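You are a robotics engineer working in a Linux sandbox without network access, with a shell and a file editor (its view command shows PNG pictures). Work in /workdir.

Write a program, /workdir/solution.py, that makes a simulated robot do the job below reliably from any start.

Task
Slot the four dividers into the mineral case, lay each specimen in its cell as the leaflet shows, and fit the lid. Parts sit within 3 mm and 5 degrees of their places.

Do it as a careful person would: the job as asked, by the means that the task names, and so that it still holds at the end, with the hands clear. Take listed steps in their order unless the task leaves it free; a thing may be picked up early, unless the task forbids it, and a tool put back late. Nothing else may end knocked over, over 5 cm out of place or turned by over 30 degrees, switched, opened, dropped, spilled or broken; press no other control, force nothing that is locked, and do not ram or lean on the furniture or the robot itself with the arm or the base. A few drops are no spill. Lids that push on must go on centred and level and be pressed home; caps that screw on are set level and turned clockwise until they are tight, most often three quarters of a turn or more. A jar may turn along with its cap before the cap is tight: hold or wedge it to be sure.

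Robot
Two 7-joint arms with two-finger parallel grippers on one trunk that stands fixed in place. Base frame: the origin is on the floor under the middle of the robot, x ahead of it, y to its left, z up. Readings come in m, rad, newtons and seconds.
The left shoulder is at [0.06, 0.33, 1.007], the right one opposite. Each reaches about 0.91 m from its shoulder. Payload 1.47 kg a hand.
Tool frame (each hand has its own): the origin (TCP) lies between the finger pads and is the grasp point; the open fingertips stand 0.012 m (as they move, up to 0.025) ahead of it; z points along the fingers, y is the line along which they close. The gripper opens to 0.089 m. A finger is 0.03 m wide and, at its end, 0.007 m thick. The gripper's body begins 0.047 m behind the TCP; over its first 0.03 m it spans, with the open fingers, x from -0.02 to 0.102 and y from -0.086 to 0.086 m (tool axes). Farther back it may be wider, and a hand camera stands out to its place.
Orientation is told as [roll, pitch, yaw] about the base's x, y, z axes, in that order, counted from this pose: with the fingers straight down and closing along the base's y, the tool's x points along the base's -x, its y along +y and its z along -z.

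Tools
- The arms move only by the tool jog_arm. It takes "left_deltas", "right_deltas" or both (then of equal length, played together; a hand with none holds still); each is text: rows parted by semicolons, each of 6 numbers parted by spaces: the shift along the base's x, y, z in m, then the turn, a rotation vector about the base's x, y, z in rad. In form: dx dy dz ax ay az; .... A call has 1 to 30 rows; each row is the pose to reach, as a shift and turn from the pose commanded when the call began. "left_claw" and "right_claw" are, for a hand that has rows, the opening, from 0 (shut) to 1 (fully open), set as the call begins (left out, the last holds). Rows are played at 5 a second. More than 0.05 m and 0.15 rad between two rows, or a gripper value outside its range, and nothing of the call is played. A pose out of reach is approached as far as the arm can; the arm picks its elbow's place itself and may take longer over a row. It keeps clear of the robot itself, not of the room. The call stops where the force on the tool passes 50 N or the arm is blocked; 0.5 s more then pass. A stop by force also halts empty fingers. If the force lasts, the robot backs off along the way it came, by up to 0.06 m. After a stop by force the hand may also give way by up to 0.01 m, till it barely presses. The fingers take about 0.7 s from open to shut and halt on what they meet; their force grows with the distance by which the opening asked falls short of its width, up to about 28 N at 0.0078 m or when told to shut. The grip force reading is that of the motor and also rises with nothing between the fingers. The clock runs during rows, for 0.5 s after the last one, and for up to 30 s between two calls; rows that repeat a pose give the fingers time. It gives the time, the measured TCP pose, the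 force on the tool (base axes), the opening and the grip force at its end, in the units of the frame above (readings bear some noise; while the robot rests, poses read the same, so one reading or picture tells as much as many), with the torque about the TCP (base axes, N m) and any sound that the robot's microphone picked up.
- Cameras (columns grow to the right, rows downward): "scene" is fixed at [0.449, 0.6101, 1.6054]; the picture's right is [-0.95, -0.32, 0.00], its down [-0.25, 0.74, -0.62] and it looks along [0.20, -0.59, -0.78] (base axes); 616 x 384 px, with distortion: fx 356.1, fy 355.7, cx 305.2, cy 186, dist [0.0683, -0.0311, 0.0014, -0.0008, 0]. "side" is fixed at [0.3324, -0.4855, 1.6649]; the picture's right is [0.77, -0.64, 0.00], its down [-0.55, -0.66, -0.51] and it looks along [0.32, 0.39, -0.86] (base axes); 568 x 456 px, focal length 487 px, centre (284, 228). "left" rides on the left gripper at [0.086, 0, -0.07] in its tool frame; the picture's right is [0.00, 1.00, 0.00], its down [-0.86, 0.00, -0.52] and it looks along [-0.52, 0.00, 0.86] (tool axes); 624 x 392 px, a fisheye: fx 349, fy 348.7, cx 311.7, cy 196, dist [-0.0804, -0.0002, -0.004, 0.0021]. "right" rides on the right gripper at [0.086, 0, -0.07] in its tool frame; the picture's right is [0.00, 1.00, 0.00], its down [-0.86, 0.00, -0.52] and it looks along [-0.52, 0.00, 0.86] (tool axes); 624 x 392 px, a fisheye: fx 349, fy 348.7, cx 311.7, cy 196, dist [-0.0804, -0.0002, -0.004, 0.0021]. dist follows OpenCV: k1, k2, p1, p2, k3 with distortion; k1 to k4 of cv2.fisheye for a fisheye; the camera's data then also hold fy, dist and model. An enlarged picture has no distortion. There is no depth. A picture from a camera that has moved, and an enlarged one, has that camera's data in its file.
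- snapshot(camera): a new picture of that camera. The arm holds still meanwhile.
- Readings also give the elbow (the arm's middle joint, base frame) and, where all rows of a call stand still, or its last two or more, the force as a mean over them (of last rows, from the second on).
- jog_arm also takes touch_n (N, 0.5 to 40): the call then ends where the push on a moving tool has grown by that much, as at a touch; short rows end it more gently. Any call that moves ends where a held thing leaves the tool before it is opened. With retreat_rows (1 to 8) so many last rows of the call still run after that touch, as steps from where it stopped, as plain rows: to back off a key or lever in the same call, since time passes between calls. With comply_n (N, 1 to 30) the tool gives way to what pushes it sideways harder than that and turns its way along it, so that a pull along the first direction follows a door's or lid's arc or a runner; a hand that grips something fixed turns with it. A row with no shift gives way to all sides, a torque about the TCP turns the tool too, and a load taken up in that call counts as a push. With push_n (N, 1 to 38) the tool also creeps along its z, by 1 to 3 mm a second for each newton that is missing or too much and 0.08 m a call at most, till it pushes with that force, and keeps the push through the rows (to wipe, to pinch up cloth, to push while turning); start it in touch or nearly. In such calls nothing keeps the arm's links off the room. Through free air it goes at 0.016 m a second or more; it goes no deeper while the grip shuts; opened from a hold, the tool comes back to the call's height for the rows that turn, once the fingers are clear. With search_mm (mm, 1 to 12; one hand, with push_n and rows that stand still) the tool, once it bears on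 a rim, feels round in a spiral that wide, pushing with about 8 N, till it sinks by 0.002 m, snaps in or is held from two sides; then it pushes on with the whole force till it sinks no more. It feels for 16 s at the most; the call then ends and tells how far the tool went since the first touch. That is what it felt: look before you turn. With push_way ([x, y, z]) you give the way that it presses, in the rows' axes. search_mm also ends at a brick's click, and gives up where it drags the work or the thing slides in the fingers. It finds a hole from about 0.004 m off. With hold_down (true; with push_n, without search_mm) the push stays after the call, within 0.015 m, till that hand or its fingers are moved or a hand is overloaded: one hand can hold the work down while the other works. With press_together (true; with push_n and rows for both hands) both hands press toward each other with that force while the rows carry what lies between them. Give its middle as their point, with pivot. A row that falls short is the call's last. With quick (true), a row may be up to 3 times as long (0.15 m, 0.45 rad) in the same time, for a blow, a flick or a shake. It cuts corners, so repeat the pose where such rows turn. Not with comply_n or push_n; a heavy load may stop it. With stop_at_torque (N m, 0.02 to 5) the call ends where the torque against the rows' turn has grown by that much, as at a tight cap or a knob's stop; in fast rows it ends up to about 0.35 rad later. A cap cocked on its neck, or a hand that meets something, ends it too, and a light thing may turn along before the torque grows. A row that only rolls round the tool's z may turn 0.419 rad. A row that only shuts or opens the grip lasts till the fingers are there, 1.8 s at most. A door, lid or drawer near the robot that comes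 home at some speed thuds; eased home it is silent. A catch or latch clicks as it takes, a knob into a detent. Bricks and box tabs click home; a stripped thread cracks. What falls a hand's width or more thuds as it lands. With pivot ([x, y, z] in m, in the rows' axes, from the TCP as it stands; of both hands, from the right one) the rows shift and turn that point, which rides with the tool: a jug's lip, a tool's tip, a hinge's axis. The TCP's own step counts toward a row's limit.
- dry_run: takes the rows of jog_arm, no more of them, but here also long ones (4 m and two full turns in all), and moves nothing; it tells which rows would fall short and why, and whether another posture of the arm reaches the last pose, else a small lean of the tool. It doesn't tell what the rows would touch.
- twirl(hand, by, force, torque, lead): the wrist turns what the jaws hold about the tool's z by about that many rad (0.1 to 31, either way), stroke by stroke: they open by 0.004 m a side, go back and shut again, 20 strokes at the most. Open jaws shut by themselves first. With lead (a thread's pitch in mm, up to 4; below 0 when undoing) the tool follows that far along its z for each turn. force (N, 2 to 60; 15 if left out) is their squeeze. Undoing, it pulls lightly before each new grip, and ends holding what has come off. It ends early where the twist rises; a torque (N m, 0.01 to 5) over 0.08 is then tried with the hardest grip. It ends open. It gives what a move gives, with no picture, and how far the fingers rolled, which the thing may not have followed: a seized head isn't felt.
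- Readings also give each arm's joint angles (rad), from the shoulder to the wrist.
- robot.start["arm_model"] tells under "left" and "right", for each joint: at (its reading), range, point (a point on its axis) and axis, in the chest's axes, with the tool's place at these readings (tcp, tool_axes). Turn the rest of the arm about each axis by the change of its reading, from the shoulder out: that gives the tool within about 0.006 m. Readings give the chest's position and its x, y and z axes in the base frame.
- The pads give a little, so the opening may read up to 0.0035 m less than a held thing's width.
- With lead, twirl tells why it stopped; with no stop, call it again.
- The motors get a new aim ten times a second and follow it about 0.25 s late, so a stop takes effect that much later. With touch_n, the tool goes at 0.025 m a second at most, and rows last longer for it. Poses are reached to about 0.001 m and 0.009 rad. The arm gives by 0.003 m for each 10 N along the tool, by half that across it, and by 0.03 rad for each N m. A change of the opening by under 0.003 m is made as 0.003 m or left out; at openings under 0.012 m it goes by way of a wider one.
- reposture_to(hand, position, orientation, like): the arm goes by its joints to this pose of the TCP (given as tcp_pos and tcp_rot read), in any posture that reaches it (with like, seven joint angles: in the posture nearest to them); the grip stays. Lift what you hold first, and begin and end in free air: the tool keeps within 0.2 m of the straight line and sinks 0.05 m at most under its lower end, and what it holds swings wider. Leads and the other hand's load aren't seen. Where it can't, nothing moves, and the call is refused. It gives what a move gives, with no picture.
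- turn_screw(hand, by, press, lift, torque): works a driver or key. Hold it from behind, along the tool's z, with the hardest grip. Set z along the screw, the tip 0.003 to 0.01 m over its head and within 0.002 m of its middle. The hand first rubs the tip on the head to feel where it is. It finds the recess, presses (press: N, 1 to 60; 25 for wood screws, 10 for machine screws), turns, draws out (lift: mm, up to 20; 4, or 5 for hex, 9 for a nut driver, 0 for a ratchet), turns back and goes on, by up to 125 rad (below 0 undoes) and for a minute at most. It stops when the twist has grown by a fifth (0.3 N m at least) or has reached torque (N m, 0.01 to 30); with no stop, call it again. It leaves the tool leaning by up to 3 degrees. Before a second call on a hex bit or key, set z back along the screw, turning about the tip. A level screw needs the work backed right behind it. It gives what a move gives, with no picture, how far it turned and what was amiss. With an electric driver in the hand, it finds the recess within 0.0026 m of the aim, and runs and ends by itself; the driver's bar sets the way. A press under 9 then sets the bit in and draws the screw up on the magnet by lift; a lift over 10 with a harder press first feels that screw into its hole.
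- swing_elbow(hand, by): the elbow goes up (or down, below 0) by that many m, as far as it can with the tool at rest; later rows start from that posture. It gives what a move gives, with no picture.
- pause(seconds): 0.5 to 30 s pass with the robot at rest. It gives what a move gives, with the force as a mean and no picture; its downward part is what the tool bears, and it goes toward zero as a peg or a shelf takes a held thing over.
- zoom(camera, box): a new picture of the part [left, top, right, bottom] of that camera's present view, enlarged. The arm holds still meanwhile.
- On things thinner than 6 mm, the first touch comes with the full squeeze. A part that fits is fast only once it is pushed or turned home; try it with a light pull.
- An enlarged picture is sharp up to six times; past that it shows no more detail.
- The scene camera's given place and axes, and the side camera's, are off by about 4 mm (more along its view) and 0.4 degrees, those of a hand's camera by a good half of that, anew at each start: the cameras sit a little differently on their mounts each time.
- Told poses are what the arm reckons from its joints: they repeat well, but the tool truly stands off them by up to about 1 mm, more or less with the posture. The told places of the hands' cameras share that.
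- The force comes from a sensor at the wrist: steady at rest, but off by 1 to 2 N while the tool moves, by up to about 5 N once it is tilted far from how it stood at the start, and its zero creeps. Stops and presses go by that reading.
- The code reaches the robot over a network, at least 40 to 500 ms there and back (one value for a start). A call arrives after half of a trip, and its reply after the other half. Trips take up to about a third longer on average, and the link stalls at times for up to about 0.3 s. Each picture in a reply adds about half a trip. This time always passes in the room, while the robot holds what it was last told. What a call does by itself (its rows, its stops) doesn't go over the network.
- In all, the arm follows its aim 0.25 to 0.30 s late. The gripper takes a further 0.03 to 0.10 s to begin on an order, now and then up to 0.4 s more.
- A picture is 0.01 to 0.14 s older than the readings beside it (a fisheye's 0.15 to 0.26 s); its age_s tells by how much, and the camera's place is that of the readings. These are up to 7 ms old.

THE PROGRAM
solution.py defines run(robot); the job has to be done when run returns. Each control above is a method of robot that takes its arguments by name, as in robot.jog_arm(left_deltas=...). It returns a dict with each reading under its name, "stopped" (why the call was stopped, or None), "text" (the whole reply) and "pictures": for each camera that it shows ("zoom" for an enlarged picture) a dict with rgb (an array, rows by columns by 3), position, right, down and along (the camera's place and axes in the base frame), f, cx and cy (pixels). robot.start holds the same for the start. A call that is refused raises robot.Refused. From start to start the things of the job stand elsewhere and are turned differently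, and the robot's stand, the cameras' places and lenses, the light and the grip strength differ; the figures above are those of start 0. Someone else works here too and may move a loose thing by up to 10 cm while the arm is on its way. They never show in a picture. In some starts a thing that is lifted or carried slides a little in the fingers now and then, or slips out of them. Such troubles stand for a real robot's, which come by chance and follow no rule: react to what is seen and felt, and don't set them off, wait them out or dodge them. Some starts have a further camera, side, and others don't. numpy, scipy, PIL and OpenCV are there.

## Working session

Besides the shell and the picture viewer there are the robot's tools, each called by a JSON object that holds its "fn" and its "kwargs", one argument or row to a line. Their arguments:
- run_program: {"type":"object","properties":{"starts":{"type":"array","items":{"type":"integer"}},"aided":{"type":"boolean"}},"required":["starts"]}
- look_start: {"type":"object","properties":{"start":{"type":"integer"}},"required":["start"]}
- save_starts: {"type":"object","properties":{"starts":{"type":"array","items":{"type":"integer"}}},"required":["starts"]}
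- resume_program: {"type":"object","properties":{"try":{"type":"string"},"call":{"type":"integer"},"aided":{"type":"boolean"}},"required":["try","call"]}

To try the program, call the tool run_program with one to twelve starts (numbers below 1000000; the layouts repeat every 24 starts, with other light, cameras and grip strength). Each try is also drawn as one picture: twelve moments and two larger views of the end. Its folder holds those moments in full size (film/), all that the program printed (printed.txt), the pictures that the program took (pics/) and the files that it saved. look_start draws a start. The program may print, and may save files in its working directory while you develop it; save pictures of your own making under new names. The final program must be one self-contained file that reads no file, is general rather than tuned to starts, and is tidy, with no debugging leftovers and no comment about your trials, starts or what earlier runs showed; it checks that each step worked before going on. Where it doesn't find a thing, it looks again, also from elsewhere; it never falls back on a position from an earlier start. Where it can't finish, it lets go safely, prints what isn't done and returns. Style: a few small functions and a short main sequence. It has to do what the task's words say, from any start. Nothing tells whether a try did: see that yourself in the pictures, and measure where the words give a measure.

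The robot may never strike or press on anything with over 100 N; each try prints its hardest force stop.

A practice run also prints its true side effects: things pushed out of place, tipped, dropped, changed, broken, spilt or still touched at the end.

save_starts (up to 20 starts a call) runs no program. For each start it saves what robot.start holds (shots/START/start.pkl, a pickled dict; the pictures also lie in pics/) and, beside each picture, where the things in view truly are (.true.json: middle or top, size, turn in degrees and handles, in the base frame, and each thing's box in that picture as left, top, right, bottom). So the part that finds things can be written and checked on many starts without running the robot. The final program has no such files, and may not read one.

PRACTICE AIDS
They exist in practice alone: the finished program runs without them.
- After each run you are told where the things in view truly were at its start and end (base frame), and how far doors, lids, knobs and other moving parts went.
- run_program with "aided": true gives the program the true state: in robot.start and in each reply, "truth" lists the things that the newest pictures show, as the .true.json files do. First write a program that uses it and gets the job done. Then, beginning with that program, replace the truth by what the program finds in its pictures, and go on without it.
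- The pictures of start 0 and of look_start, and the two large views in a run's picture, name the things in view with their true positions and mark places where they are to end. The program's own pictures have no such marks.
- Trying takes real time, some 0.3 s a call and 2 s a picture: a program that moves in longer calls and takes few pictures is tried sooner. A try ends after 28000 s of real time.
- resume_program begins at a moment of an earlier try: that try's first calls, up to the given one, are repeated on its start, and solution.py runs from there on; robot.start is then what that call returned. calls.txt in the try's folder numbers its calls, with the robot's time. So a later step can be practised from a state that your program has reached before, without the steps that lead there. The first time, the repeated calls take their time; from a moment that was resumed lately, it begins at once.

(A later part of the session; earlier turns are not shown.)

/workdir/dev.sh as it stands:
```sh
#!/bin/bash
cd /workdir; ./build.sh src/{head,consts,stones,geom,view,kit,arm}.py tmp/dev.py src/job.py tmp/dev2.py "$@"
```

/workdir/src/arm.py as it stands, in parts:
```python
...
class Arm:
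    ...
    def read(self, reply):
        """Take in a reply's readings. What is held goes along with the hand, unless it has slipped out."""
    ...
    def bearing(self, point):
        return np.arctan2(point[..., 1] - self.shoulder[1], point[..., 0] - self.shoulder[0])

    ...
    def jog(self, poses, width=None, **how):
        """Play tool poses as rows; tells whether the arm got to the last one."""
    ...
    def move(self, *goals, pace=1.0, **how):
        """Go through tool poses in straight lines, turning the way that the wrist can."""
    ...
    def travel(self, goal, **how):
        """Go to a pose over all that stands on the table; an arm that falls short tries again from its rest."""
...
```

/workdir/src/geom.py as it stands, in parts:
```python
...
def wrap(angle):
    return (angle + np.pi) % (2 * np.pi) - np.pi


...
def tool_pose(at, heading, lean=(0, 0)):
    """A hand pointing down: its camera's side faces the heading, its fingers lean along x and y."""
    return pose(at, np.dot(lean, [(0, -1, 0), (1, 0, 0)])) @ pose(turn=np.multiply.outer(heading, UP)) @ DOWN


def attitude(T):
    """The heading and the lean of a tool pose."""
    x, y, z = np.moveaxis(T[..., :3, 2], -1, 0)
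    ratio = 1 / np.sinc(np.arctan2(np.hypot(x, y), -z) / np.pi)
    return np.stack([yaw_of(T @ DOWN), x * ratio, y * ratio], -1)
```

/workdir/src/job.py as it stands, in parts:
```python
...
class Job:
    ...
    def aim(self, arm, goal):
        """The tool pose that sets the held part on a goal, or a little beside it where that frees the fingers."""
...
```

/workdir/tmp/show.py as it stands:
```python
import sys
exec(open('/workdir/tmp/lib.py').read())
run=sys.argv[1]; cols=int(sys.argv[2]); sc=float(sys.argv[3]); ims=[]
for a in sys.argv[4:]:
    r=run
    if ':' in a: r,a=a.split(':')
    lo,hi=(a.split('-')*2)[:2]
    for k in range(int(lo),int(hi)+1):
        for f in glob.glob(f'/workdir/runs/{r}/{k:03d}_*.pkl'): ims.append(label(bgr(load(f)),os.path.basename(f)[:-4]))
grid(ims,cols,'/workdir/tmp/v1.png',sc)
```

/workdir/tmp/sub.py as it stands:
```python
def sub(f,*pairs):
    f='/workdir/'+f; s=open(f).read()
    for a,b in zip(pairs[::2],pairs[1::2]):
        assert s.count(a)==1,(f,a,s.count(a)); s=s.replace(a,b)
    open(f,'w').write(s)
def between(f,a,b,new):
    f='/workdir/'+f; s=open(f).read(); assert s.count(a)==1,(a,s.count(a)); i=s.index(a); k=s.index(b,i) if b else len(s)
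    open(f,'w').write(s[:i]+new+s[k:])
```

View /workdir/runs/031_start30/film.png

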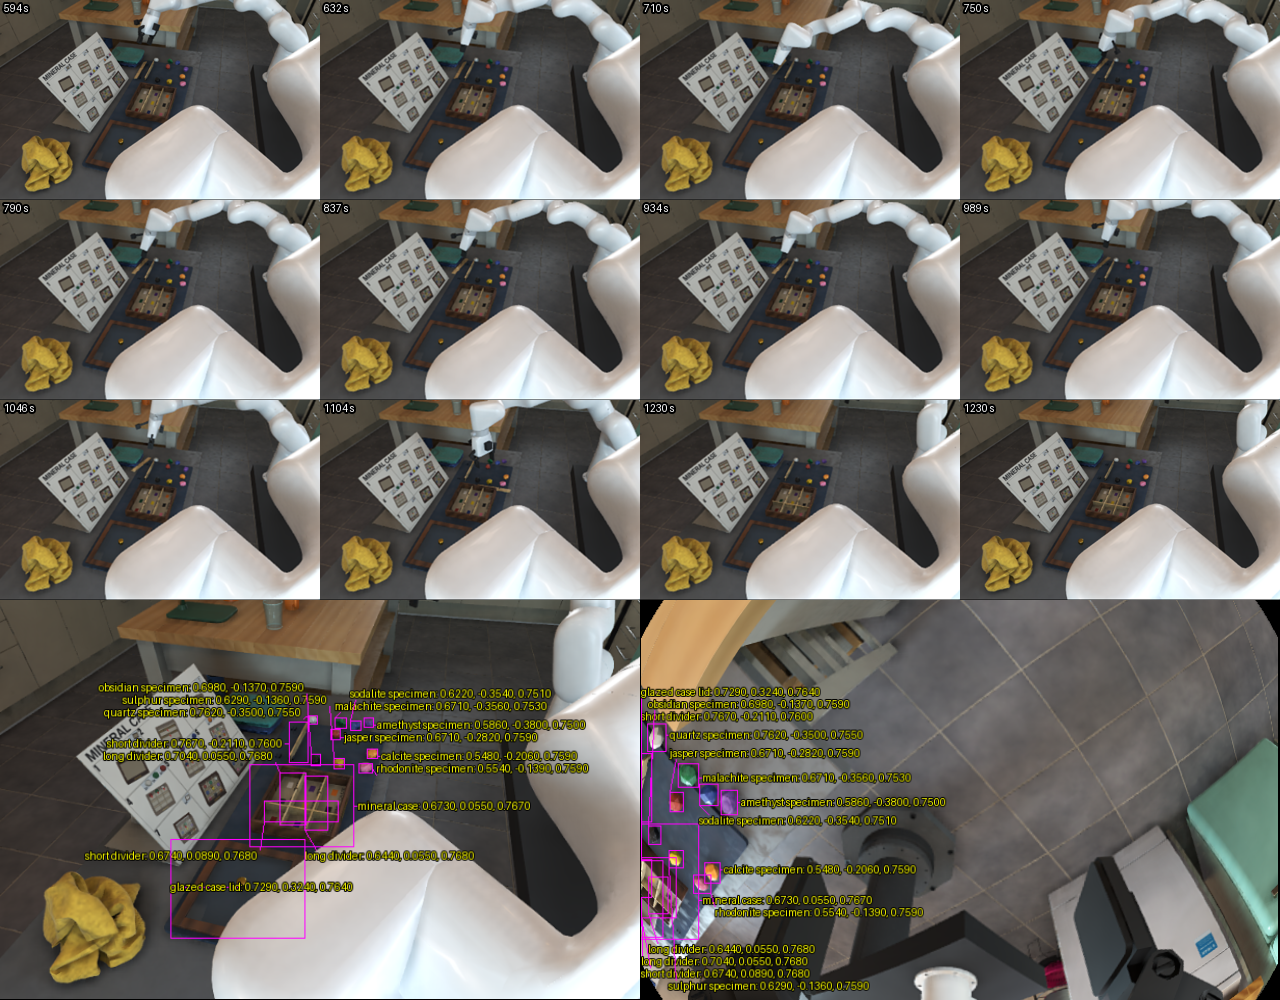

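```bash
cd /workdir && python3 tmp/show.py 031_start30 3 0.6 7-9 && grep -A3 -m1 "^TAKE left short divider True width 24.1" runs/031_start30/log.txt | cut -c1-220
```

```text
TAKE left short divider True width 24.1 (24.0) (0s)
  aim off [-0.  0.  0.] gap 2.0 (1s)
   c129 t1076 r 69 [ 0.5139 -0.0912  0.8274] [-3.14  0.24  0.  ] err [ 0.1  0.1 -0.2] [-2. -5.  3.] F [-1.5, 0.8, 1.2] w 0.0244 28.1 q [-0.   0.3  0.5  2.2 -0.5  0.5 -2.2]   
   c130 t1077 r 2 [ 0.5139 -0.0912  0.8154] [-3.14  0.24  0.  ] err [-1.  -0.1 -0.2] [-2. -5.  3.] F [-1.3, 0.7, 1.2] w 0.0244 28.0 q [-0.   0.3  0.5  2.2 -0.6  0.5 -2.2]   
```

View /workdir/tmp/v1.png

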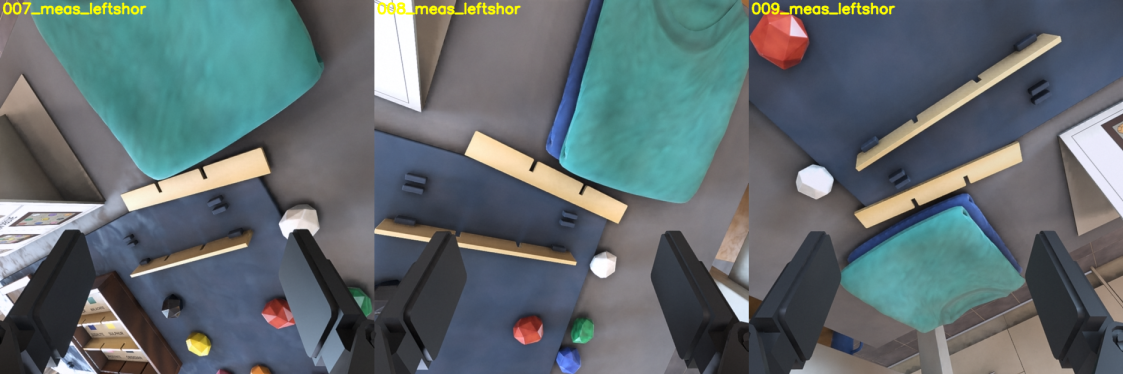

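```bash
cd /workdir && python3 - <<'E'
exec(open('/workdir/tmp/sub.py').read())
between('src/arm.py','    def move(self, *goals, pace=1.0, **how):','    def travel(self','''    def move(self, *goals, pace=1.0, **how):
        """Go through tool poses in straight lines, turning the way that the wrist can; from the first on, a load stays high."""
        poses, last = [], np.r_[self.aim[:3, 3], attitude(self.aim)]
        middle = self.bearing(last) + self.sign * self.joints[6]
        last[3] = middle + wrap(last[3] - middle)
        for goal in goals:
            new = np.r_[goal[:3, 3], attitude(goal)]
            new[3] = self.bearing(new) + wrap(new[3] - self.bearing(new))
            step = new - last
            count = int(max(norm(step[:3]) / 0.028, (abs(step[3]) + norm(step[4:])) / 0.08) / pace) + 1
            rows = last + np.outer((1 - np.cos(np.pi * (np.arange(count) + 1) / count)) / 2, step)
            leg = tool_pose(rows[:, :3], rows[:, 3], rows[:, 4:])
            poses.extend(map(self.over, leg) if self.load and poses else leg)
            last = new
        return self.jog(poses + poses[-1:], **how)

''')
E
cp -r src old/src9; ./dev.sh
```

```text
(no output)
```

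{"fn": "run_program", "kwargs": {
  "starts": [35,36,37,38,39,41,42,43]
}}

```text
start 35: the program ran to its end; ended at 2576 s after 910 calls; force stops 0; side effects: none; picture: runs/032_start35/film.png
truly, at the start (base frame, m): mineral case middle [0.674, 0.055, 0.767], turned -90.0 degrees; long divider middle [0.55, 0.32, 0.76], turned -90.0 degrees; short divider middle [0.77, -0.21, 0.76], turned -90.0 degrees; long divider middle [0.59, 0.32, 0.76], turned -90.0 degrees; short divider middle [0.81, -0.21, 0.76], turned -90.0 degrees; jasper specimen middle [0.638, -0.244, 0.759], turned 27.0 degrees; malachite specimen middle [0.564, -0.135, 0.759], turned -63.0 degrees; quartz specimen middle [0.723, -0.348, 0.754], turned 153.0 degrees; sodalite specimen middle [0.701, -0.283, 0.759], turned -113.0 degrees; sulphur specimen middle [0.564, -0.195, 0.759], turned -106.0 degrees; amethyst specimen middle [0.581, -0.35, 0.753], turned -154.0 degrees; rhodonite specimen middle [0.578, -0.255, 0.759], turned 67.0 degrees; obsidian specimen middle [0.731, -0.171, 0.759], turned -29.0 degrees; calcite specimen middle [0.725, -0.226, 0.759], turned 177.0 degrees; glazed case lid middle [0.73, 0.325, 0.764], turned -90.0 degrees
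truly, at the end (base frame, m): mineral case middle [0.673, 0.049, 0.767], turned -89.0 degrees; long divider middle [0.703, 0.05, 0.768], turned -89.0 degrees; short divider middle [0.674, 0.015, 0.768], turned -179.0 degrees; long divider middle [0.643, 0.049, 0.768], turned -89.0 degrees; short divider middle [0.673, 0.083, 0.768], turned -179.0 degrees; jasper specimen middle [0.735, 0.118, 0.767], turned -89.0 degrees; malachite specimen middle [0.737, 0.05, 0.767], turned -88.0 degrees; quartz specimen middle [0.737, -0.019, 0.767], turned -89.0 degrees; sodalite specimen middle [0.675, 0.116, 0.767], turned -89.0 degrees; sulphur specimen middle [0.676, 0.048, 0.767], turned -88.0 degrees; amethyst specimen middle [0.677, -0.018, 0.767], turned -90.0 degrees; rhodonite specimen middle [0.616, 0.116, 0.767], turned -90.0 degrees; obsidian specimen middle [0.616, 0.047, 0.767], turned -89.0 degrees; calcite specimen middle [0.617, -0.02, 0.767], turned -89.0 degrees; glazed case lid middle [0.672, 0.049, 0.797], turned -89.0 degrees
The case is fitted, filled and closed.

start 36: the program ran to its end; ended at 1579 s after 601 calls; force stops 0; side effects: none; picture: runs/032_start36/film.png
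truly, at the start (base frame, m): mineral case middle [0.675, -0.095, 0.767], turned -90.0 degrees; long divider middle [0.55, 0.17, 0.76], turned -90.0 degrees; short divider middle [0.77, -0.36, 0.76], turned -90.0 degrees; long divider middle [0.59, 0.17, 0.76], turned -90.0 degrees; short divider middle [0.81, -0.36, 0.76], turned -90.0 degrees; jasper specimen middle [0.606, -0.456, 0.759], turned 4.0 degrees; malachite specimen middle [0.571, -0.296, 0.759], turned -16.0 degrees; quartz specimen middle [0.686, -0.437, 0.759], turned -126.0 degrees; sodalite specimen middle [0.643, -0.357, 0.759], turned -69.0 degrees; sulphur specimen middle [0.708, -0.38, 0.759], turned 9.0 degrees; amethyst specimen middle [0.734, -0.497, 0.755], turned -64.0 degrees; rhodonite specimen middle [0.563, -0.36, 0.759], turned -104.0 degrees; obsidian specimen middle [0.701, -0.286, 0.759], turned -66.0 degrees; calcite specimen middle [0.676, -0.502, 0.751], turned -160.0 degrees; glazed case lid middle [0.73, 0.175, 0.764], turned -90.0 degrees; blue craft board middle [0.685, -0.095, 0.748], turned -90.0 degrees
truly, at the end (base frame, m): mineral case middle [0.673, -0.095, 0.767], turned -90.0 degrees; long divider middle [0.703, -0.095, 0.768], turned -90.0 degrees; short divider middle [0.674, -0.062, 0.768], turned 0.0 degrees; long divider middle [0.643, -0.095, 0.768], turned -90.0 degrees; short divider middle [0.673, -0.129, 0.768], turned 0.0 degrees; jasper specimen middle [0.737, -0.028, 0.767], turned -90.0 degrees; malachite specimen middle [0.735, -0.096, 0.767], turned -90.0 degrees; quartz specimen middle [0.736, -0.164, 0.767], turned -90.0 degrees; sodalite specimen middle [0.676, -0.027, 0.767], turned -90.0 degrees; sulphur specimen middle [0.675, -0.095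, 0.767], turned -89.0 degrees; amethyst specimen middle [0.675, -0.163, 0.767], turned -92.0 degrees; rhodonite specimen middle [0.617, -0.028, 0.767], turned -91.0 degrees; obsidian specimen middle [0.615, -0.095, 0.767], turned -90.0 degrees; calcite specimen middle [0.616, -0.163, 0.767], turned -90.0 degrees; glazed case lid middle [0.673, -0.095, 0.797], turned -90.0 degrees
The case is fitted, filled and closed.

start 37: the program ran to its end; ended at 2094 s after 652 calls; force stops 0; side effects: none; picture: runs/032_start37/film.png
truly, at the start (base frame, m): mineral case middle [0.674, 0.055, 0.767], turned -90.0 degrees; long divider middle [0.55, 0.32, 0.76], turned -90.0 degrees; short divider middle [0.77, -0.21, 0.76], turned -90.0 degrees; long divider middle [0.59, 0.32, 0.76], turned -90.0 degrees; short divider middle [0.81, -0.21, 0.76], turned -90.0 degrees; jasper specimen middle [0.617, -0.253, 0.759], turned 57.0 degrees; malachite specimen middle [0.605, -0.151, 0.759], turned 165.0 degrees; quartz specimen middle [0.73, -0.265, 0.759], turned 139.0 degrees; sodalite specimen middle [0.699, -0.329, 0.759], turned -86.0 degrees; sulphur specimen middle [0.697, -0.149, 0.759], turned 126.0 degrees; amethyst specimen middle [0.563, -0.282, 0.759], turned -102.0 degrees; rhodonite specimen middle [0.563, -0.21, 0.759], turned -104.0 degrees; obsidian specimen middle [0.756, -0.354, 0.751], turned -115.0 degrees; calcite specimen middle [0.588, -0.354, 0.751], turned -22.0 degrees; glazed case lid middle [0.73, 0.325, 0.764], turned -90.0 degrees; blue craft board middle [0.685, 0.055, 0.748], turned -90.0 degrees
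truly, at the end (base frame, m): mineral case middle [0.67, 0.052, 0.767], turned -90.0 degrees; long divider middle [0.641, 0.052, 0.768], turned -90.0 degrees; short divider middle [0.671, 0.018, 0.768], turned -180.0 degrees; long divider middle [0.701, 0.052, 0.768], turned -90.0 degrees; short divider middle [0.671, 0.086, 0.768], turned -180.0 degrees; jasper specimen middle [0.734, 0.121, 0.767], turned -89.0 degrees; malachite specimen middle [0.734, 0.053, 0.767], turned -89.0 degrees; quartz specimen middle [0.734, -0.016, 0.767], turned -89.0 degrees; sodalite specimen middle [0.674, 0.12, 0.767], turned -89.0 degrees; sulphur specimen middle [0.673, 0.052, 0.767], turned -89.0 degrees; amethyst specimen middle [0.673, -0.015, 0.767], turned -91.0 degrees; rhodonite specimen middle [0.615, 0.119, 0.767], turned -90.0 degrees; obsidian specimen middle [0.613, 0.053, 0.767], turned -88.0 degrees; calcite specimen middle [0.615, -0.016, 0.767], turned -90.0 degrees; glazed case lid middle [0.671, 0.052, 0.797], turned -90.0 degrees
The case is fitted, filled and closed.

start 38: the program ran to its end; ended at 2034 s after 708 calls; force stops 0; side effects: none; picture: runs/032_start38/film.png
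truly, at the start (base frame, m): mineral case middle [0.675, -0.045, 0.767], turned -90.0 degrees; long divider middle [0.55, 0.22, 0.76], turned -90.0 degrees; short divider middle [0.77, -0.31, 0.76], turned -90.0 degrees; long divider middle [0.59, 0.22, 0.76], turned -90.0 degrees; short divider middle [0.81, -0.31, 0.76], turned -90.0 degrees; jasper specimen middle [0.582, -0.449, 0.755], turned 111.0 degrees; malachite specimen middle [0.556, -0.321, 0.759], turned 51.0 degrees; quartz specimen middle [0.708, -0.284, 0.759], turned 43.0 degrees; sodalite specimen middle [0.781, -0.45, 0.751], turned 9.0 degrees; sulphur specimen middle [0.557, -0.393, 0.759], turned 16.0 degrees; amethyst specimen middle [0.731, -0.345, 0.759], turned -148.0 degrees; rhodonite specimen middle [0.623, -0.29, 0.759], turned -16.0 degrees; obsidian specimen middle [0.701, -0.454, 0.751], turned -87.0 degrees; calcite specimen middle [0.632, -0.366, 0.759], turned 124.0 degrees; glazed case lid middle [0.73, 0.225, 0.764], turned -90.0 degrees
truly, at the end (base frame, m): mineral case middle [0.674, -0.046, 0.767], turned -90.0 degrees; long divider middle [0.645, -0.046, 0.768], turned -90.0 degrees; short divider middle [0.674, -0.08, 0.768], turned -180.0 degrees; long divider middle [0.705, -0.046, 0.768], turned -90.0 degrees; short divider middle [0.675, -0.012, 0.768], turned 180.0 degrees; jasper specimen middle [0.738, 0.021, 0.767], turned -90.0 degrees; malachite specimen middle [0.737, -0.046, 0.767], turned -90.0 degrees; quartz specimen middle [0.737, -0.114, 0.767], turned -90.0 degrees; sodalite specimen middle [0.678, 0.022, 0.767], turned -90.0 degrees; sulphur specimen middle [0.678, -0.047, 0.767], turned -89.0 degrees; amethyst specimen middle [0.677, -0.114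, 0.767], turned -92.0 degrees; rhodonite specimen middle [0.618, 0.022, 0.767], turned -91.0 degrees; obsidian specimen middle [0.617, -0.046, 0.767], turned -90.0 degrees; calcite specimen middle [0.617, -0.114, 0.767], turned -91.0 degrees; glazed case lid middle [0.675, -0.046, 0.797], turned -90.0 degrees
The case is fitted, filled and closed.

start 39: the program ran to its end; ended at 1984 s after 680 calls; force stops 0; side effects: none; picture: runs/032_start39/film.png
truly, at the start (base frame, m): mineral case middle [0.674, -0.145, 0.767], turned -90.0 degrees; long divider middle [0.55, 0.12, 0.76], turned -90.0 degrees; short divider middle [0.77, -0.41, 0.76], turned -90.0 degrees; long divider middle [0.59, 0.12, 0.76], turned -90.0 degrees; short divider middle [0.81, -0.41, 0.76], turned -90.0 degrees; jasper specimen middle [0.632, -0.483, 0.759], turned -85.0 degrees; malachite specimen middle [0.564, -0.335, 0.759], turned -63.0 degrees; quartz specimen middle [0.68, -0.553, 0.751], turned -65.0 degrees; sodalite specimen middle [0.718, -0.404, 0.759], turned 142.0 degrees; sulphur specimen middle [0.632, -0.336, 0.759], turned -113.0 degrees; amethyst specimen middle [0.578, -0.5, 0.759], turned 21.0 degrees; rhodonite specimen middle [0.574, -0.446, 0.759], turned -149.0 degrees; obsidian specimen middle [0.613, -0.553, 0.751], turned -168.0 degrees; calcite specimen middle [0.632, -0.41, 0.759], turned -107.0 degrees; glazed case lid middle [0.73, 0.125, 0.764], turned -90.0 degrees
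truly, at the end (base frame, m): mineral case middle [0.674, -0.144, 0.767], turned -90.0 degrees; long divider middle [0.704, -0.144, 0.768], turned -90.0 degrees; short divider middle [0.674, -0.178, 0.768], turned 0.0 degrees; long divider middle [0.644, -0.144, 0.768], turned -90.0 degrees; short divider middle [0.674, -0.11, 0.768], turned 0.0 degrees; jasper specimen middle [0.737, -0.077, 0.767], turned -89.0 degrees; malachite specimen middle [0.737, -0.144, 0.767], turned -91.0 degrees; quartz specimen middle [0.737, -0.213, 0.767], turned -90.0 degrees; sodalite specimen middle [0.677, -0.077, 0.767], turned -89.0 degrees; sulphur specimen middle [0.677, -0.144, 0.767], turned -88.0 degrees; amethyst specimen middle [0.676, -0.212, 0.767], turned -90.0 degrees; rhodonite specimen middle [0.617, -0.077, 0.767], turned -91.0 degrees; obsidian specimen middle [0.615, -0.143, 0.767], turned -90.0 degrees; calcite specimen middle [0.616, -0.211, 0.767], turned -90.0 degrees; glazed case lid middle [0.674, -0.144, 0.797], turned -90.0 degrees
The case is fitted, filled and closed.

start 41: the program ran to its end; ended at 2246 s after 666 calls; force stops 0; side effects: none; picture: runs/032_start41/film.png
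truly, at the start (base frame, m): mineral case middle [0.674, 0.055, 0.767], turned -90.0 degrees; long divider middle [0.55, 0.32, 0.76], turned -90.0 degrees; short divider middle [0.77, -0.21, 0.76], turned -90.0 degrees; long divider middle [0.59, 0.32, 0.76], turned -90.0 degrees; short divider middle [0.81, -0.21, 0.76], turned -90.0 degrees; jasper specimen middle [0.607, -0.348, 0.755], turned -117.0 degrees; malachite specimen middle [0.564, -0.135, 0.759], turned -63.0 degrees; quartz specimen middle [0.699, -0.18, 0.759], turned -115.0 degrees; sodalite specimen middle [0.678, -0.294, 0.759], turned -18.0 degrees; sulphur specimen middle [0.632, -0.135, 0.759], turned -113.0 degrees; amethyst specimen middle [0.563, -0.282, 0.759], turned -102.0 degrees; rhodonite specimen middle [0.563, -0.21, 0.759], turned -104.0 degrees; obsidian specimen middle [0.781, -0.347, 0.755], turned -174.0 degrees; calcite specimen middle [0.673, -0.237, 0.759], turned -70.0 degrees; glazed case lid middle [0.741, 0.373, 0.764], turned -88.0 degrees; blue craft board middle [0.685, 0.055, 0.748], turned -90.0 degrees
truly, at the end (base frame, m): mineral case middle [0.671, 0.053, 0.767], turned -91.0 degrees; long divider middle [0.702, 0.052, 0.768], turned -91.0 degrees; short divider middle [0.672, 0.087, 0.768], turned 179.0 degrees; long divider middle [0.642, 0.053, 0.768], turned -91.0 degrees; short divider middle [0.671, 0.019, 0.768], turned 179.0 degrees; jasper specimen middle [0.734, 0.119, 0.767], turned -91.0 degrees; malachite specimen middle [0.734, 0.053, 0.767], turned -91.0 degrees; quartz specimen middle [0.733, -0.016, 0.767], turned -90.0 degrees; sodalite specimen middle [0.674, 0.121, 0.767], turned -90.0 degrees; sulphur specimen middle [0.674,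 0.052, 0.767], turned -90.0 degrees; amethyst specimen middle [0.673, -0.015, 0.767], turned -92.0 degrees; rhodonite specimen middle [0.616, 0.121, 0.767], turned -91.0 degrees; obsidian specimen middle [0.613, 0.053, 0.767], turned -90.0 degrees; calcite specimen middle [0.614, -0.015, 0.767], turned -91.0 degrees; glazed case lid middle [0.672, 0.052, 0.797], turned -91.0 degrees
The case is fitted, filled and closed.

start 42: the program ran to its end; ended at 1854 s after 649 calls; force stops 0; side effects: none; picture: runs/032_start42/film.png
truly, at the start (base frame, m): mineral case middle [0.674, 0.005, 0.767], turned -90.0 degrees; long divider middle [0.55, 0.27, 0.76], turned -90.0 degrees; short divider middle [0.77, -0.26, 0.76], turned -90.0 degrees; long divider middle [0.59, 0.27, 0.76], turned -90.0 degrees; short divider middle [0.81, -0.26, 0.76], turned -90.0 degrees; jasper specimen middle [0.734, -0.397, 0.755], turned 17.0 degrees; malachite specimen middle [0.564, -0.185, 0.759], turned -63.0 degrees; quartz specimen middle [0.701, -0.259, 0.759], turned -107.0 degrees; sodalite specimen middle [0.571, -0.358, 0.759], turned -154.0 degrees; sulphur specimen middle [0.66, -0.407, 0.751], turned 54.0 degrees; amethyst specimen middle [0.643, -0.341, 0.759], turned -139.0 degrees; rhodonite specimen middle [0.563, -0.26, 0.759], turned -104.0 degrees; obsidian specimen middle [0.642, -0.201, 0.759], turned 152.0 degrees; calcite specimen middle [0.632, -0.26, 0.759], turned -107.0 degrees; glazed case lid middle [0.73, 0.275, 0.764], turned -90.0 degrees; blue craft board middle [0.685, 0.005, 0.748], turned -90.0 degrees
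truly, at the end (base frame, m): mineral case middle [0.672, 0.005, 0.767], turned -90.0 degrees; long divider middle [0.703, 0.005, 0.768], turned -90.0 degrees; short divider middle [0.673, -0.029, 0.768], turned 180.0 degrees; long divider middle [0.643, 0.005, 0.768], turned -90.0 degrees; short divider middle [0.673, 0.039, 0.768], turned 180.0 degrees; jasper specimen middle [0.736, 0.073, 0.767], turned -91.0 degrees; malachite specimen middle [0.736, 0.005, 0.767], turned -91.0 degrees; quartz specimen middle [0.735, -0.064, 0.767], turned -90.0 degrees; sodalite specimen middle [0.676, 0.074, 0.767], turned -90.0 degrees; sulphur specimen middle [0.675, 0.005, 0.767], turned -89.0 degrees; amethyst specimen middle [0.675, -0.063, 0.767], turned -90.0 degrees; rhodonite specimen middle [0.616, 0.073, 0.767], turned -91.0 degrees; obsidian specimen middle [0.615, 0.005, 0.767], turned -90.0 degrees; calcite specimen middle [0.616, -0.063, 0.767], turned -91.0 degrees; glazed case lid middle [0.673, 0.006, 0.797], turned -90.0 degrees
The case is fitted, filled and closed.

start 43: the program ran to its end; ended at 2498 s after 921 calls; force stops 0; side effects: none; picture: runs/032_start43/film.png
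truly, at the start (base frame, m): mineral case middle [0.674, 0.005, 0.767], turned -90.0 degrees; long divider middle [0.55, 0.27, 0.76], turned -90.0 degrees; short divider middle [0.77, -0.26, 0.76], turned -90.0 degrees; long divider middle [0.59, 0.27, 0.76], turned -90.0 degrees; short divider middle [0.81, -0.26, 0.76], turned -90.0 degrees; jasper specimen middle [0.563, -0.261, 0.759], turned -72.0 degrees; malachite specimen middle [0.564, -0.185, 0.759], turned -63.0 degrees; quartz specimen middle [0.716, -0.287, 0.759], turned 53.0 degrees; sodalite specimen middle [0.684, -0.366, 0.759], turned -63.0 degrees; sulphur specimen middle [0.624, -0.2, 0.759], turned 140.0 degrees; amethyst specimen middle [0.6, -0.312, 0.759], turned 168.0 degrees; rhodonite specimen middle [0.563, -0.397, 0.755], turned 119.0 degrees; obsidian specimen middle [0.701, -0.186, 0.759], turned -66.0 degrees; calcite specimen middle [0.632, -0.26, 0.759], turned -107.0 degrees; glazed case lid middle [0.73, 0.275, 0.764], turned -90.0 degrees; blue craft board middle [0.685, 0.005, 0.748], turned -90.0 degrees
truly, at the end (base frame, m): mineral case middle [0.673, 0.004, 0.767], turned -90.0 degrees; long divider middle [0.557, -0.2, 0.76], turned 90.0 degrees; short divider middle [0.682, 0.026, 0.787], turned 145.0 degrees; long divider middle [0.703, 0.004, 0.768], turned -90.0 degrees; short divider middle [0.669, 0.045, 0.784], turned -179.0 degrees; jasper specimen middle [0.736, 0.072, 0.767], turned -90.0 degrees; malachite specimen middle [0.737, 0.004, 0.767], turned -90.0 degrees; quartz specimen middle [0.736, -0.064, 0.767], turned -86.0 degrees; sodalite specimen middle [0.676, 0.072, 0.767], turned -89.0 degrees; sulphur specimen middle [0.677, 0.003, 0.767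], turned -89.0 degrees; amethyst specimen middle [0.677, -0.063, 0.767], turned -91.0 degrees; rhodonite specimen middle [0.616, 0.071, 0.767], turned -90.0 degrees; obsidian specimen middle [0.614, 0.005, 0.767], turned -88.0 degrees; calcite specimen middle [0.616, -0.064, 0.767], turned -89.0 degrees; glazed case lid middle [0.729, 0.275, 0.764], turned -90.0 degrees
Not in place: near long divider, lid
```

```bash
cd /workdir; ls runs | tail -12; wc -l src/*.py; grep -E "^(MEASURE|ROUTE|RAKE|TAKE|INSTALL|CARRY|SIGHT)" runs/032_start43/log.txt | cut -c1-200 | head -120
```

```text
028_start31
029_start33
030_start30
031_start30
032_start35
032_start36
032_start37
032_start38
032_start39
032_start41
032_start42
032_start43
  193 src/arm.py
   17 src/consts.py
   98 src/geom.py
   18 src/head.py
  439 src/job.py
  339 src/kit.py
   40 src/stones.py
  201 src/view.py
 1345 total
MEASURE far long divider True [590.  270.4 760.2] yaw -89.9 tilt 0.7   (2s)
ROUTE far long divider left seat cost 0.5 w 4.0+16.0 take [-1.57 -0.01 -0.22] hold [-1.57  0.   -0.22] (6s)
TAKE far long divider True width 3.9 (4.0) (0s)
SIGHT far long divider True [705.2   6.3 815.2] yaw -89.9 tilt 0.1  (1s)
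CARRY far long divider off [ 0.1 -0.   0.1] mm [ 0. -0. -0.] deg (2s)
MEASURE far long divider True [705.4   5.2 768.3] yaw -89.8 tilt 0.2  off [ 0.  -0.  -0.2] mm [-0.2 -0.   0.1] deg (2s)
INSTALL far long divider True call 72 t 212 (12s)
MEASURE near long divider True [550.3 270.6 760.2] yaw -89.9 tilt 0.1   (2s)
ROUTE near long divider left seat cost 0.5 w 4.0+16.0 take [ 1.57 -0.    0.11] hold [ 1.57 -0.    0.11] (9s)
TAKE near long divider True width 3.9 (4.0) (0s)
SIGHT near long divider True [645.4   3.7 814.7] yaw -89.8 tilt 0.1  (1s)
CARRY near long divider off [-0.5  0.2  0.2] mm [ 0.  -0.1  0.1] deg (2s)
MEASURE near long divider True [645.2   5.7 768.3] yaw -89.7 tilt 0.1  off [-0.4 -0.  -0.2] mm [ 0.1 -0.   0.1] deg (2s)
INSTALL near long divider True call 112 t 329 (14s)
MEASURE left short divider True [ 809.6 -259.6  760.8] yaw -90.0 tilt 0.5   (2s)
ROUTE left short divider right seat cost 3.1 w 4.0+15.8 take [1.59 0.16 0.25] hold [0.   0.25 0.  ] (4s)
TAKE left short divider True width 3.9 (4.0) (0s)
SIGHT left short divider True [675.7  39.8 814.8] yaw -179.6 tilt 0.1  (1s)
CARRY left short divider off [-0.1 -0.1  0. ] mm [ 0.1 -0.1  0. ] deg (2s)
MEASURE left short divider True [673.9  39.1 768.4] yaw 179.9 tilt 0.2  off [ 0.  -0.2 -0.1] mm [ 0.2  0.1 -0.1] deg (2s)
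INSTALL left short divider True call 148 t 437 (10s)
MEASURE right short divider True [ 767.9 -260.4  760.6] yaw -90.2 tilt 0.3   (2s)
ROUTE right short divider right seat cost 1.1 w 4.0+15.6 take [1.57 0.03 0.23] hold [-0.    0.23 -0.  ] (5s)
TAKE right short divider True width 3.9 (4.0) (0s)
SIGHT right short divider True [674.3 -28.8 815.9] yaw -179.8 tilt 0.2  (1s)
CARRY right short divider off [-0.1  0.1  0.2] mm [ 0.1 -0.1 -0.1] deg (2s)
MEASURE right short divider True [673.7 -29.  768.2] yaw 179.6 tilt 0.1  off [-0.1 -0.1 -0.3] mm [ 0.1  0.1 -0.2] deg (2s)
INSTALL right short divider True call 184 t 548 (10s)
MEASURE jasper True [ 560.5 -260.5  759.4] yaw 17.2 tilt 0.5   (2s)
ROUTE jasper right REST [0.556 0.259 0.758] cost 0.6 w 33.1+15.9 take [-2.47  0.17  0.21] hold [-2.78  0.21  0.15] (11s)
TAKE jasper True width 33.3 (33.1) (0s)
CARRY jasper off [-181.8  185.9   -7.9] mm [ 0.  -0.1 -0.2] deg (1s)
MEASURE jasper True [555.9 259.1 759.1] yaw -0.3 tilt 0.2   (1s)
ROUTE jasper left seat cost 3.1 w 34.0+15.8 take [-0.48  0.11 -0.  ] hold [-0.48  0.1   0.  ] (4s)
TAKE jasper True width 33.9 (34.0) (0s)
SIGHT jasper True [737.8  73.  814.1] yaw 0.9 tilt 1.4  (0s)
CARRY jasper off [0.1 0.4 0.6] mm [-0.5 -0.4 -0.2] deg (2s)
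MEASURE jasper True [737.   73.5 767.3] yaw -0.1 tilt 0.4  off [0.5 0.4 0.3] mm [-0.3 -0.2 -0.1] deg (1s)
INSTALL jasper True call 235 t 711 (22s)
MEASURE malachite True [ 560.8 -184.5  759.3] yaw 26.8 tilt 0.4   (2s)
ROUTE malachite right seat cost 5.9 w 34.9+7.6 take [1.14 0.12 0.15] hold [0.67 0.17 0.08] (17s)
TAKE malachite True width 34.8 (34.9) (0s)
SIGHT malachite True [735.6   5.2 812.8] yaw -0.7 tilt 1.6  (0s)
CARRY malachite off [ 1.  -0.   0.2] mm [-0.   0.2 -0.1] deg (2s)
MEASURE malachite True [737.5   5.  766.6] yaw -0.5 tilt 0.1  off [ 1.3  0.1 -0.4] mm [ 0.1 -0.  -0.4] deg (1s)
INSTALL malachite True call 267 t 812 (22s)
MEASURE quartz True [ 713.  -288.   759.2] yaw 142.9 tilt 0.7   (1s)
ROUTE quartz right seat cost 3.0 w 33.7+14.3 take [-1.22 -0.11  0.08] hold [2.57 0.12 0.01] (2s)
TAKE quartz True width 33.6 (33.7) (0s)
SIGHT quartz True [736.5 -63.7 814. ] yaw 0.3 tilt 1.2  (0s)
CARRY quartz off [0.3 0.1 0.2] mm [0.1 0.3 0.4] deg (2s)
MEASURE quartz True [736.1 -62.7 767.1] yaw 2.6 tilt 0.7  off [-0.   0.2  0.1] mm [0.2 0.6 2.8] deg (1s)
INSTALL quartz True call 296 t 891 (6s)
MEASURE sodalite True [ 681.1 -366.5  758.8] yaw 26.3 tilt 0.9   (2s)
ROUTE sodalite right seat cost 2.9 w 33.9+15.6 take [-0.07  0.16  0.07] hold [-0.53  0.16 -0.01] (2s)
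TAKE sodalite True width 33.6 (33.9) (0s)
SIGHT sodalite True [674.9  74.8 813.2] yaw 5.7 tilt 0.1  (0s)
CARRY sodalite off [-0.8  1.   0.1] mm [ 0.2 -0.2 -0.2] deg (3s)
MEASURE sodalite True [675.8  74.5 766.7] yaw 4.3 tilt 0.9  off [-1.2  1.8 -0.3] mm [-0.4 -0.8  4.6] deg (1s)
ROUTE sodalite right REST [ 0.556 -0.181  0.759] cost 5.2 w 32.4+4.1 take [-0.69  0.06  0.16] hold [-0.77  0.06  0.16] (19s)
TAKE sodalite True width 32.1 (32.4) (0s)
CARRY sodalite off [-119.5 -253.9   -7.3] mm [-0.   0.1 -0.1] deg (1s)
MEASURE sodalite True [ 556.2 -180.7  758.7] yaw 1.5 tilt 0.5   (1s)
ROUTE sodalite left seat cost 2.6 w 33.7+13.6 take [-0.58  0.09  0.01] hold [-0.61  0.08  0.  ] (6s)
TAKE sodalite True width 33.6 (33.7) (0s)
SIGHT sodalite True [677.8  73.1 813.5] yaw 3.3 tilt 0.8  (0s)
CARRY sodalite off [0.8 0.6 0.3] mm [0.3 0.3 0.2] deg (3s)
MEASURE sodalite True [677.   74.2 766.8] yaw -0.0 tilt 0.8  off [ 0.3  0.6 -0.2] mm [-0.2 -0.8  0. ] deg (1s)
INSTALL sodalite True call 372 t 1106 (38s)
MEASURE sulphur True [ 621.1 -201.4  759. ] yaw -131.0 tilt 0.2   (2s)
ROUTE sulphur right seat cost 4.4 w 34.4+15.9 take [-2.29 -0.04 -0.03] hold [-0.01  0.05 -0.  ] (18s)
TAKE sulphur True width 34.5 (34.4) (0s)
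SIGHT sulphur True [676.3   5.8 812.9] yaw 0.0 tilt 1.3  (1s)
CARRY sulphur off [ 0.5  0.1 -0. ] mm [0.2 0.2 0.2] deg (3s)
MEASURE sulphur True [677.3   5.4 767.1] yaw 0.4 tilt 0.2  off [0.9 0.1 0.1] mm [ 0.2 -0.   0.6] deg (1s)
INSTALL sulphur True call 406 t 1212 (24s)
MEASURE amethyst True [ 596.6 -311.8  758.9] yaw -101.7 tilt 0.2   (2s)
ROUTE amethyst right seat cost 3.8 w 35.2+14.2 take [-1.25 -0.   -0.04] hold [0.52 0.05 0.  ] (5s)
TAKE amethyst True width 35.1 (35.2) (0s)
SIGHT amethyst True [676.  -61.9 813. ] yaw 0.7 tilt 0.7  (0s)
CARRY amethyst off [ 1.4 -0.3 -0. ] mm [-0.2  0.1  0.1] deg (3s)
MEASURE amethyst True [676.7 -62.9 767.3] yaw -1.4 tilt 0.8  off [0.5 1.3 0.3] mm [ 0.1 -0.8 -1.3] deg (1s)
INSTALL amethyst True call 438 t 1297 (11s)
MEASURE rhodonite True [ 562.1 -397.5  754.9] yaw -147.4 tilt 25.8   (2s)
ROUTE rhodonite right seat cost 4.8 w 34.2+8.5 take [-0.04  0.14  0.27] hold [2.55 0.05 0.17] (15s)
TAKE rhodonite True width 33.9 (34.2) (0s)
SIGHT rhodonite True [616.4  71.9 813.9] yaw -0.9 tilt 0.2  (1s)
CARRY rhodonite off [ 0.4  0.2 -0.3] mm [0.1 0.1 0. ] deg (3s)
MEASURE rhodonite True [616.4  71.8 767.3] yaw -0.0 tilt 0.1  off [ 0.1 -0.4  0.3] mm [-0.1 -0.1 -0. ] deg (1s)
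INSTALL rhodonite True call 467 t 1383 (21s)
MEASURE obsidian True [ 698.8 -186.4  759.1] yaw 23.1 tilt 0.1   (2s)
ROUTE obsidian right seat cost 4.0 w 34.3+11.5 take [ 1.01 -0.06 -0.04] hold [ 0.61 -0.07 -0.01] (26s)
TAKE obsidian True width 33.9 (34.3) (0s)
SIGHT obsidian True [616.3   4.3 814.4] yaw 0.6 tilt 1.3  (1s)
CARRY obsidian off [ 0.2 -0.   1.1] mm [-0.4 -0.1  0.1] deg (4s)
MEASURE obsidian True [614.6   4.  767. ] yaw 2.5 tilt 1.0  off [-1.7  1.3 -0. ] mm [1.  0.3 2.4] deg (1s)
INSTALL obsidian True call 497 t 1481 (34s)
MEASURE calcite True [ 629.8 -259.6  759.1] yaw -16.8 tilt 0.3   (2s)
ROUTE calcite right seat cost 3.4 w 34.6+11.7 take [-0.85  0.02  0.07] hold [-0.56  0.    0.06] (8s)
TAKE calcite True width 34.5 (34.6) (0s)
SIGHT calcite False [616.6 -64.8 813.2] yaw -0.3 tilt 0.2  (0s)
CARRY calcite off [  13.6 -194.1   -8.6] mm [  0.4   0.1 -17. ] deg (2s)
MEASURE calcite True [ 629.6 -259.8  759. ] yaw -16.2 tilt 0.5   (1s)
MEASURE case True [673.4   2.9 748. ] yaw 0.1 tilt 0.0   (1s)
ROUTE calcite right seat cost 2.7 w 31.7+10.0 take [ 0.45 -0.05 -0.11] hold [ 0.73 -0.01 -0.13] (7s)
TAKE calcite True width 31.5 (31.7) (0s)
SIGHT calcite True [616.5 -64.5 813.4] yaw -0.1 tilt 1.1  (1s)
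CARRY calcite off [ 0.1  0.  -0.1] mm [-0.2 -0.3 -0.3] deg (4s)
MEASURE calcite True [617.3 -64.4 767. ] yaw -0.0 tilt 0.2  off [0.8 0.4 0. ] mm [ 0.2  0.  -0.1] deg (1s)
INSTALL calcite True call 553 t 1635 (28s)
MEASURE far long divider True [710.5   9.7 784.6] yaw -89.7 tilt 12.7  off [-6.6  6.9 16.1] mm [8.9 9.1 0.3] deg (2s)
ROUTE far long divider left seat cost 3.2 w 4.0+12.3 take [-1.59  0.15 -0.22] hold [-1.57  0.   -0.38] (12s)
TAKE far long divider True width 3.9 (4.0) (0s)
SIGHT far long divider True [704.1   4.8 814.3] yaw -89.8 tilt 0.4  (1s)
CARRY far long divider off [ 1.2 -0.4  0. ] mm [-0.4 -0.1  0.1] deg (4s)
MEASURE far long divider True [702.5   2.6 768.1] yaw -89.7 tilt 0.2  off [ 0.7 -0.4 -0.4] mm [ 0.2 -0.1 -0. ] deg (2s)
INSTALL far long divider True call 596 t 1768 (21s)
MEASURE near long divider True [642.3  15.8 774.8] yaw -97.2 tilt 90.0  off [-12.6  -1.    6.3] mm [89.6  8.3 -5.9] deg (2s)
ROUTE near long divider left REST [0.636 0.    0.87 ] cost 5.8 w 24.0+14.2 take [-1.54 -0.    0.12] hold [ 0.01  0.04 -0.79] (6s)
TAKE near long divider True width 24.0 (24.0) (0s)
```

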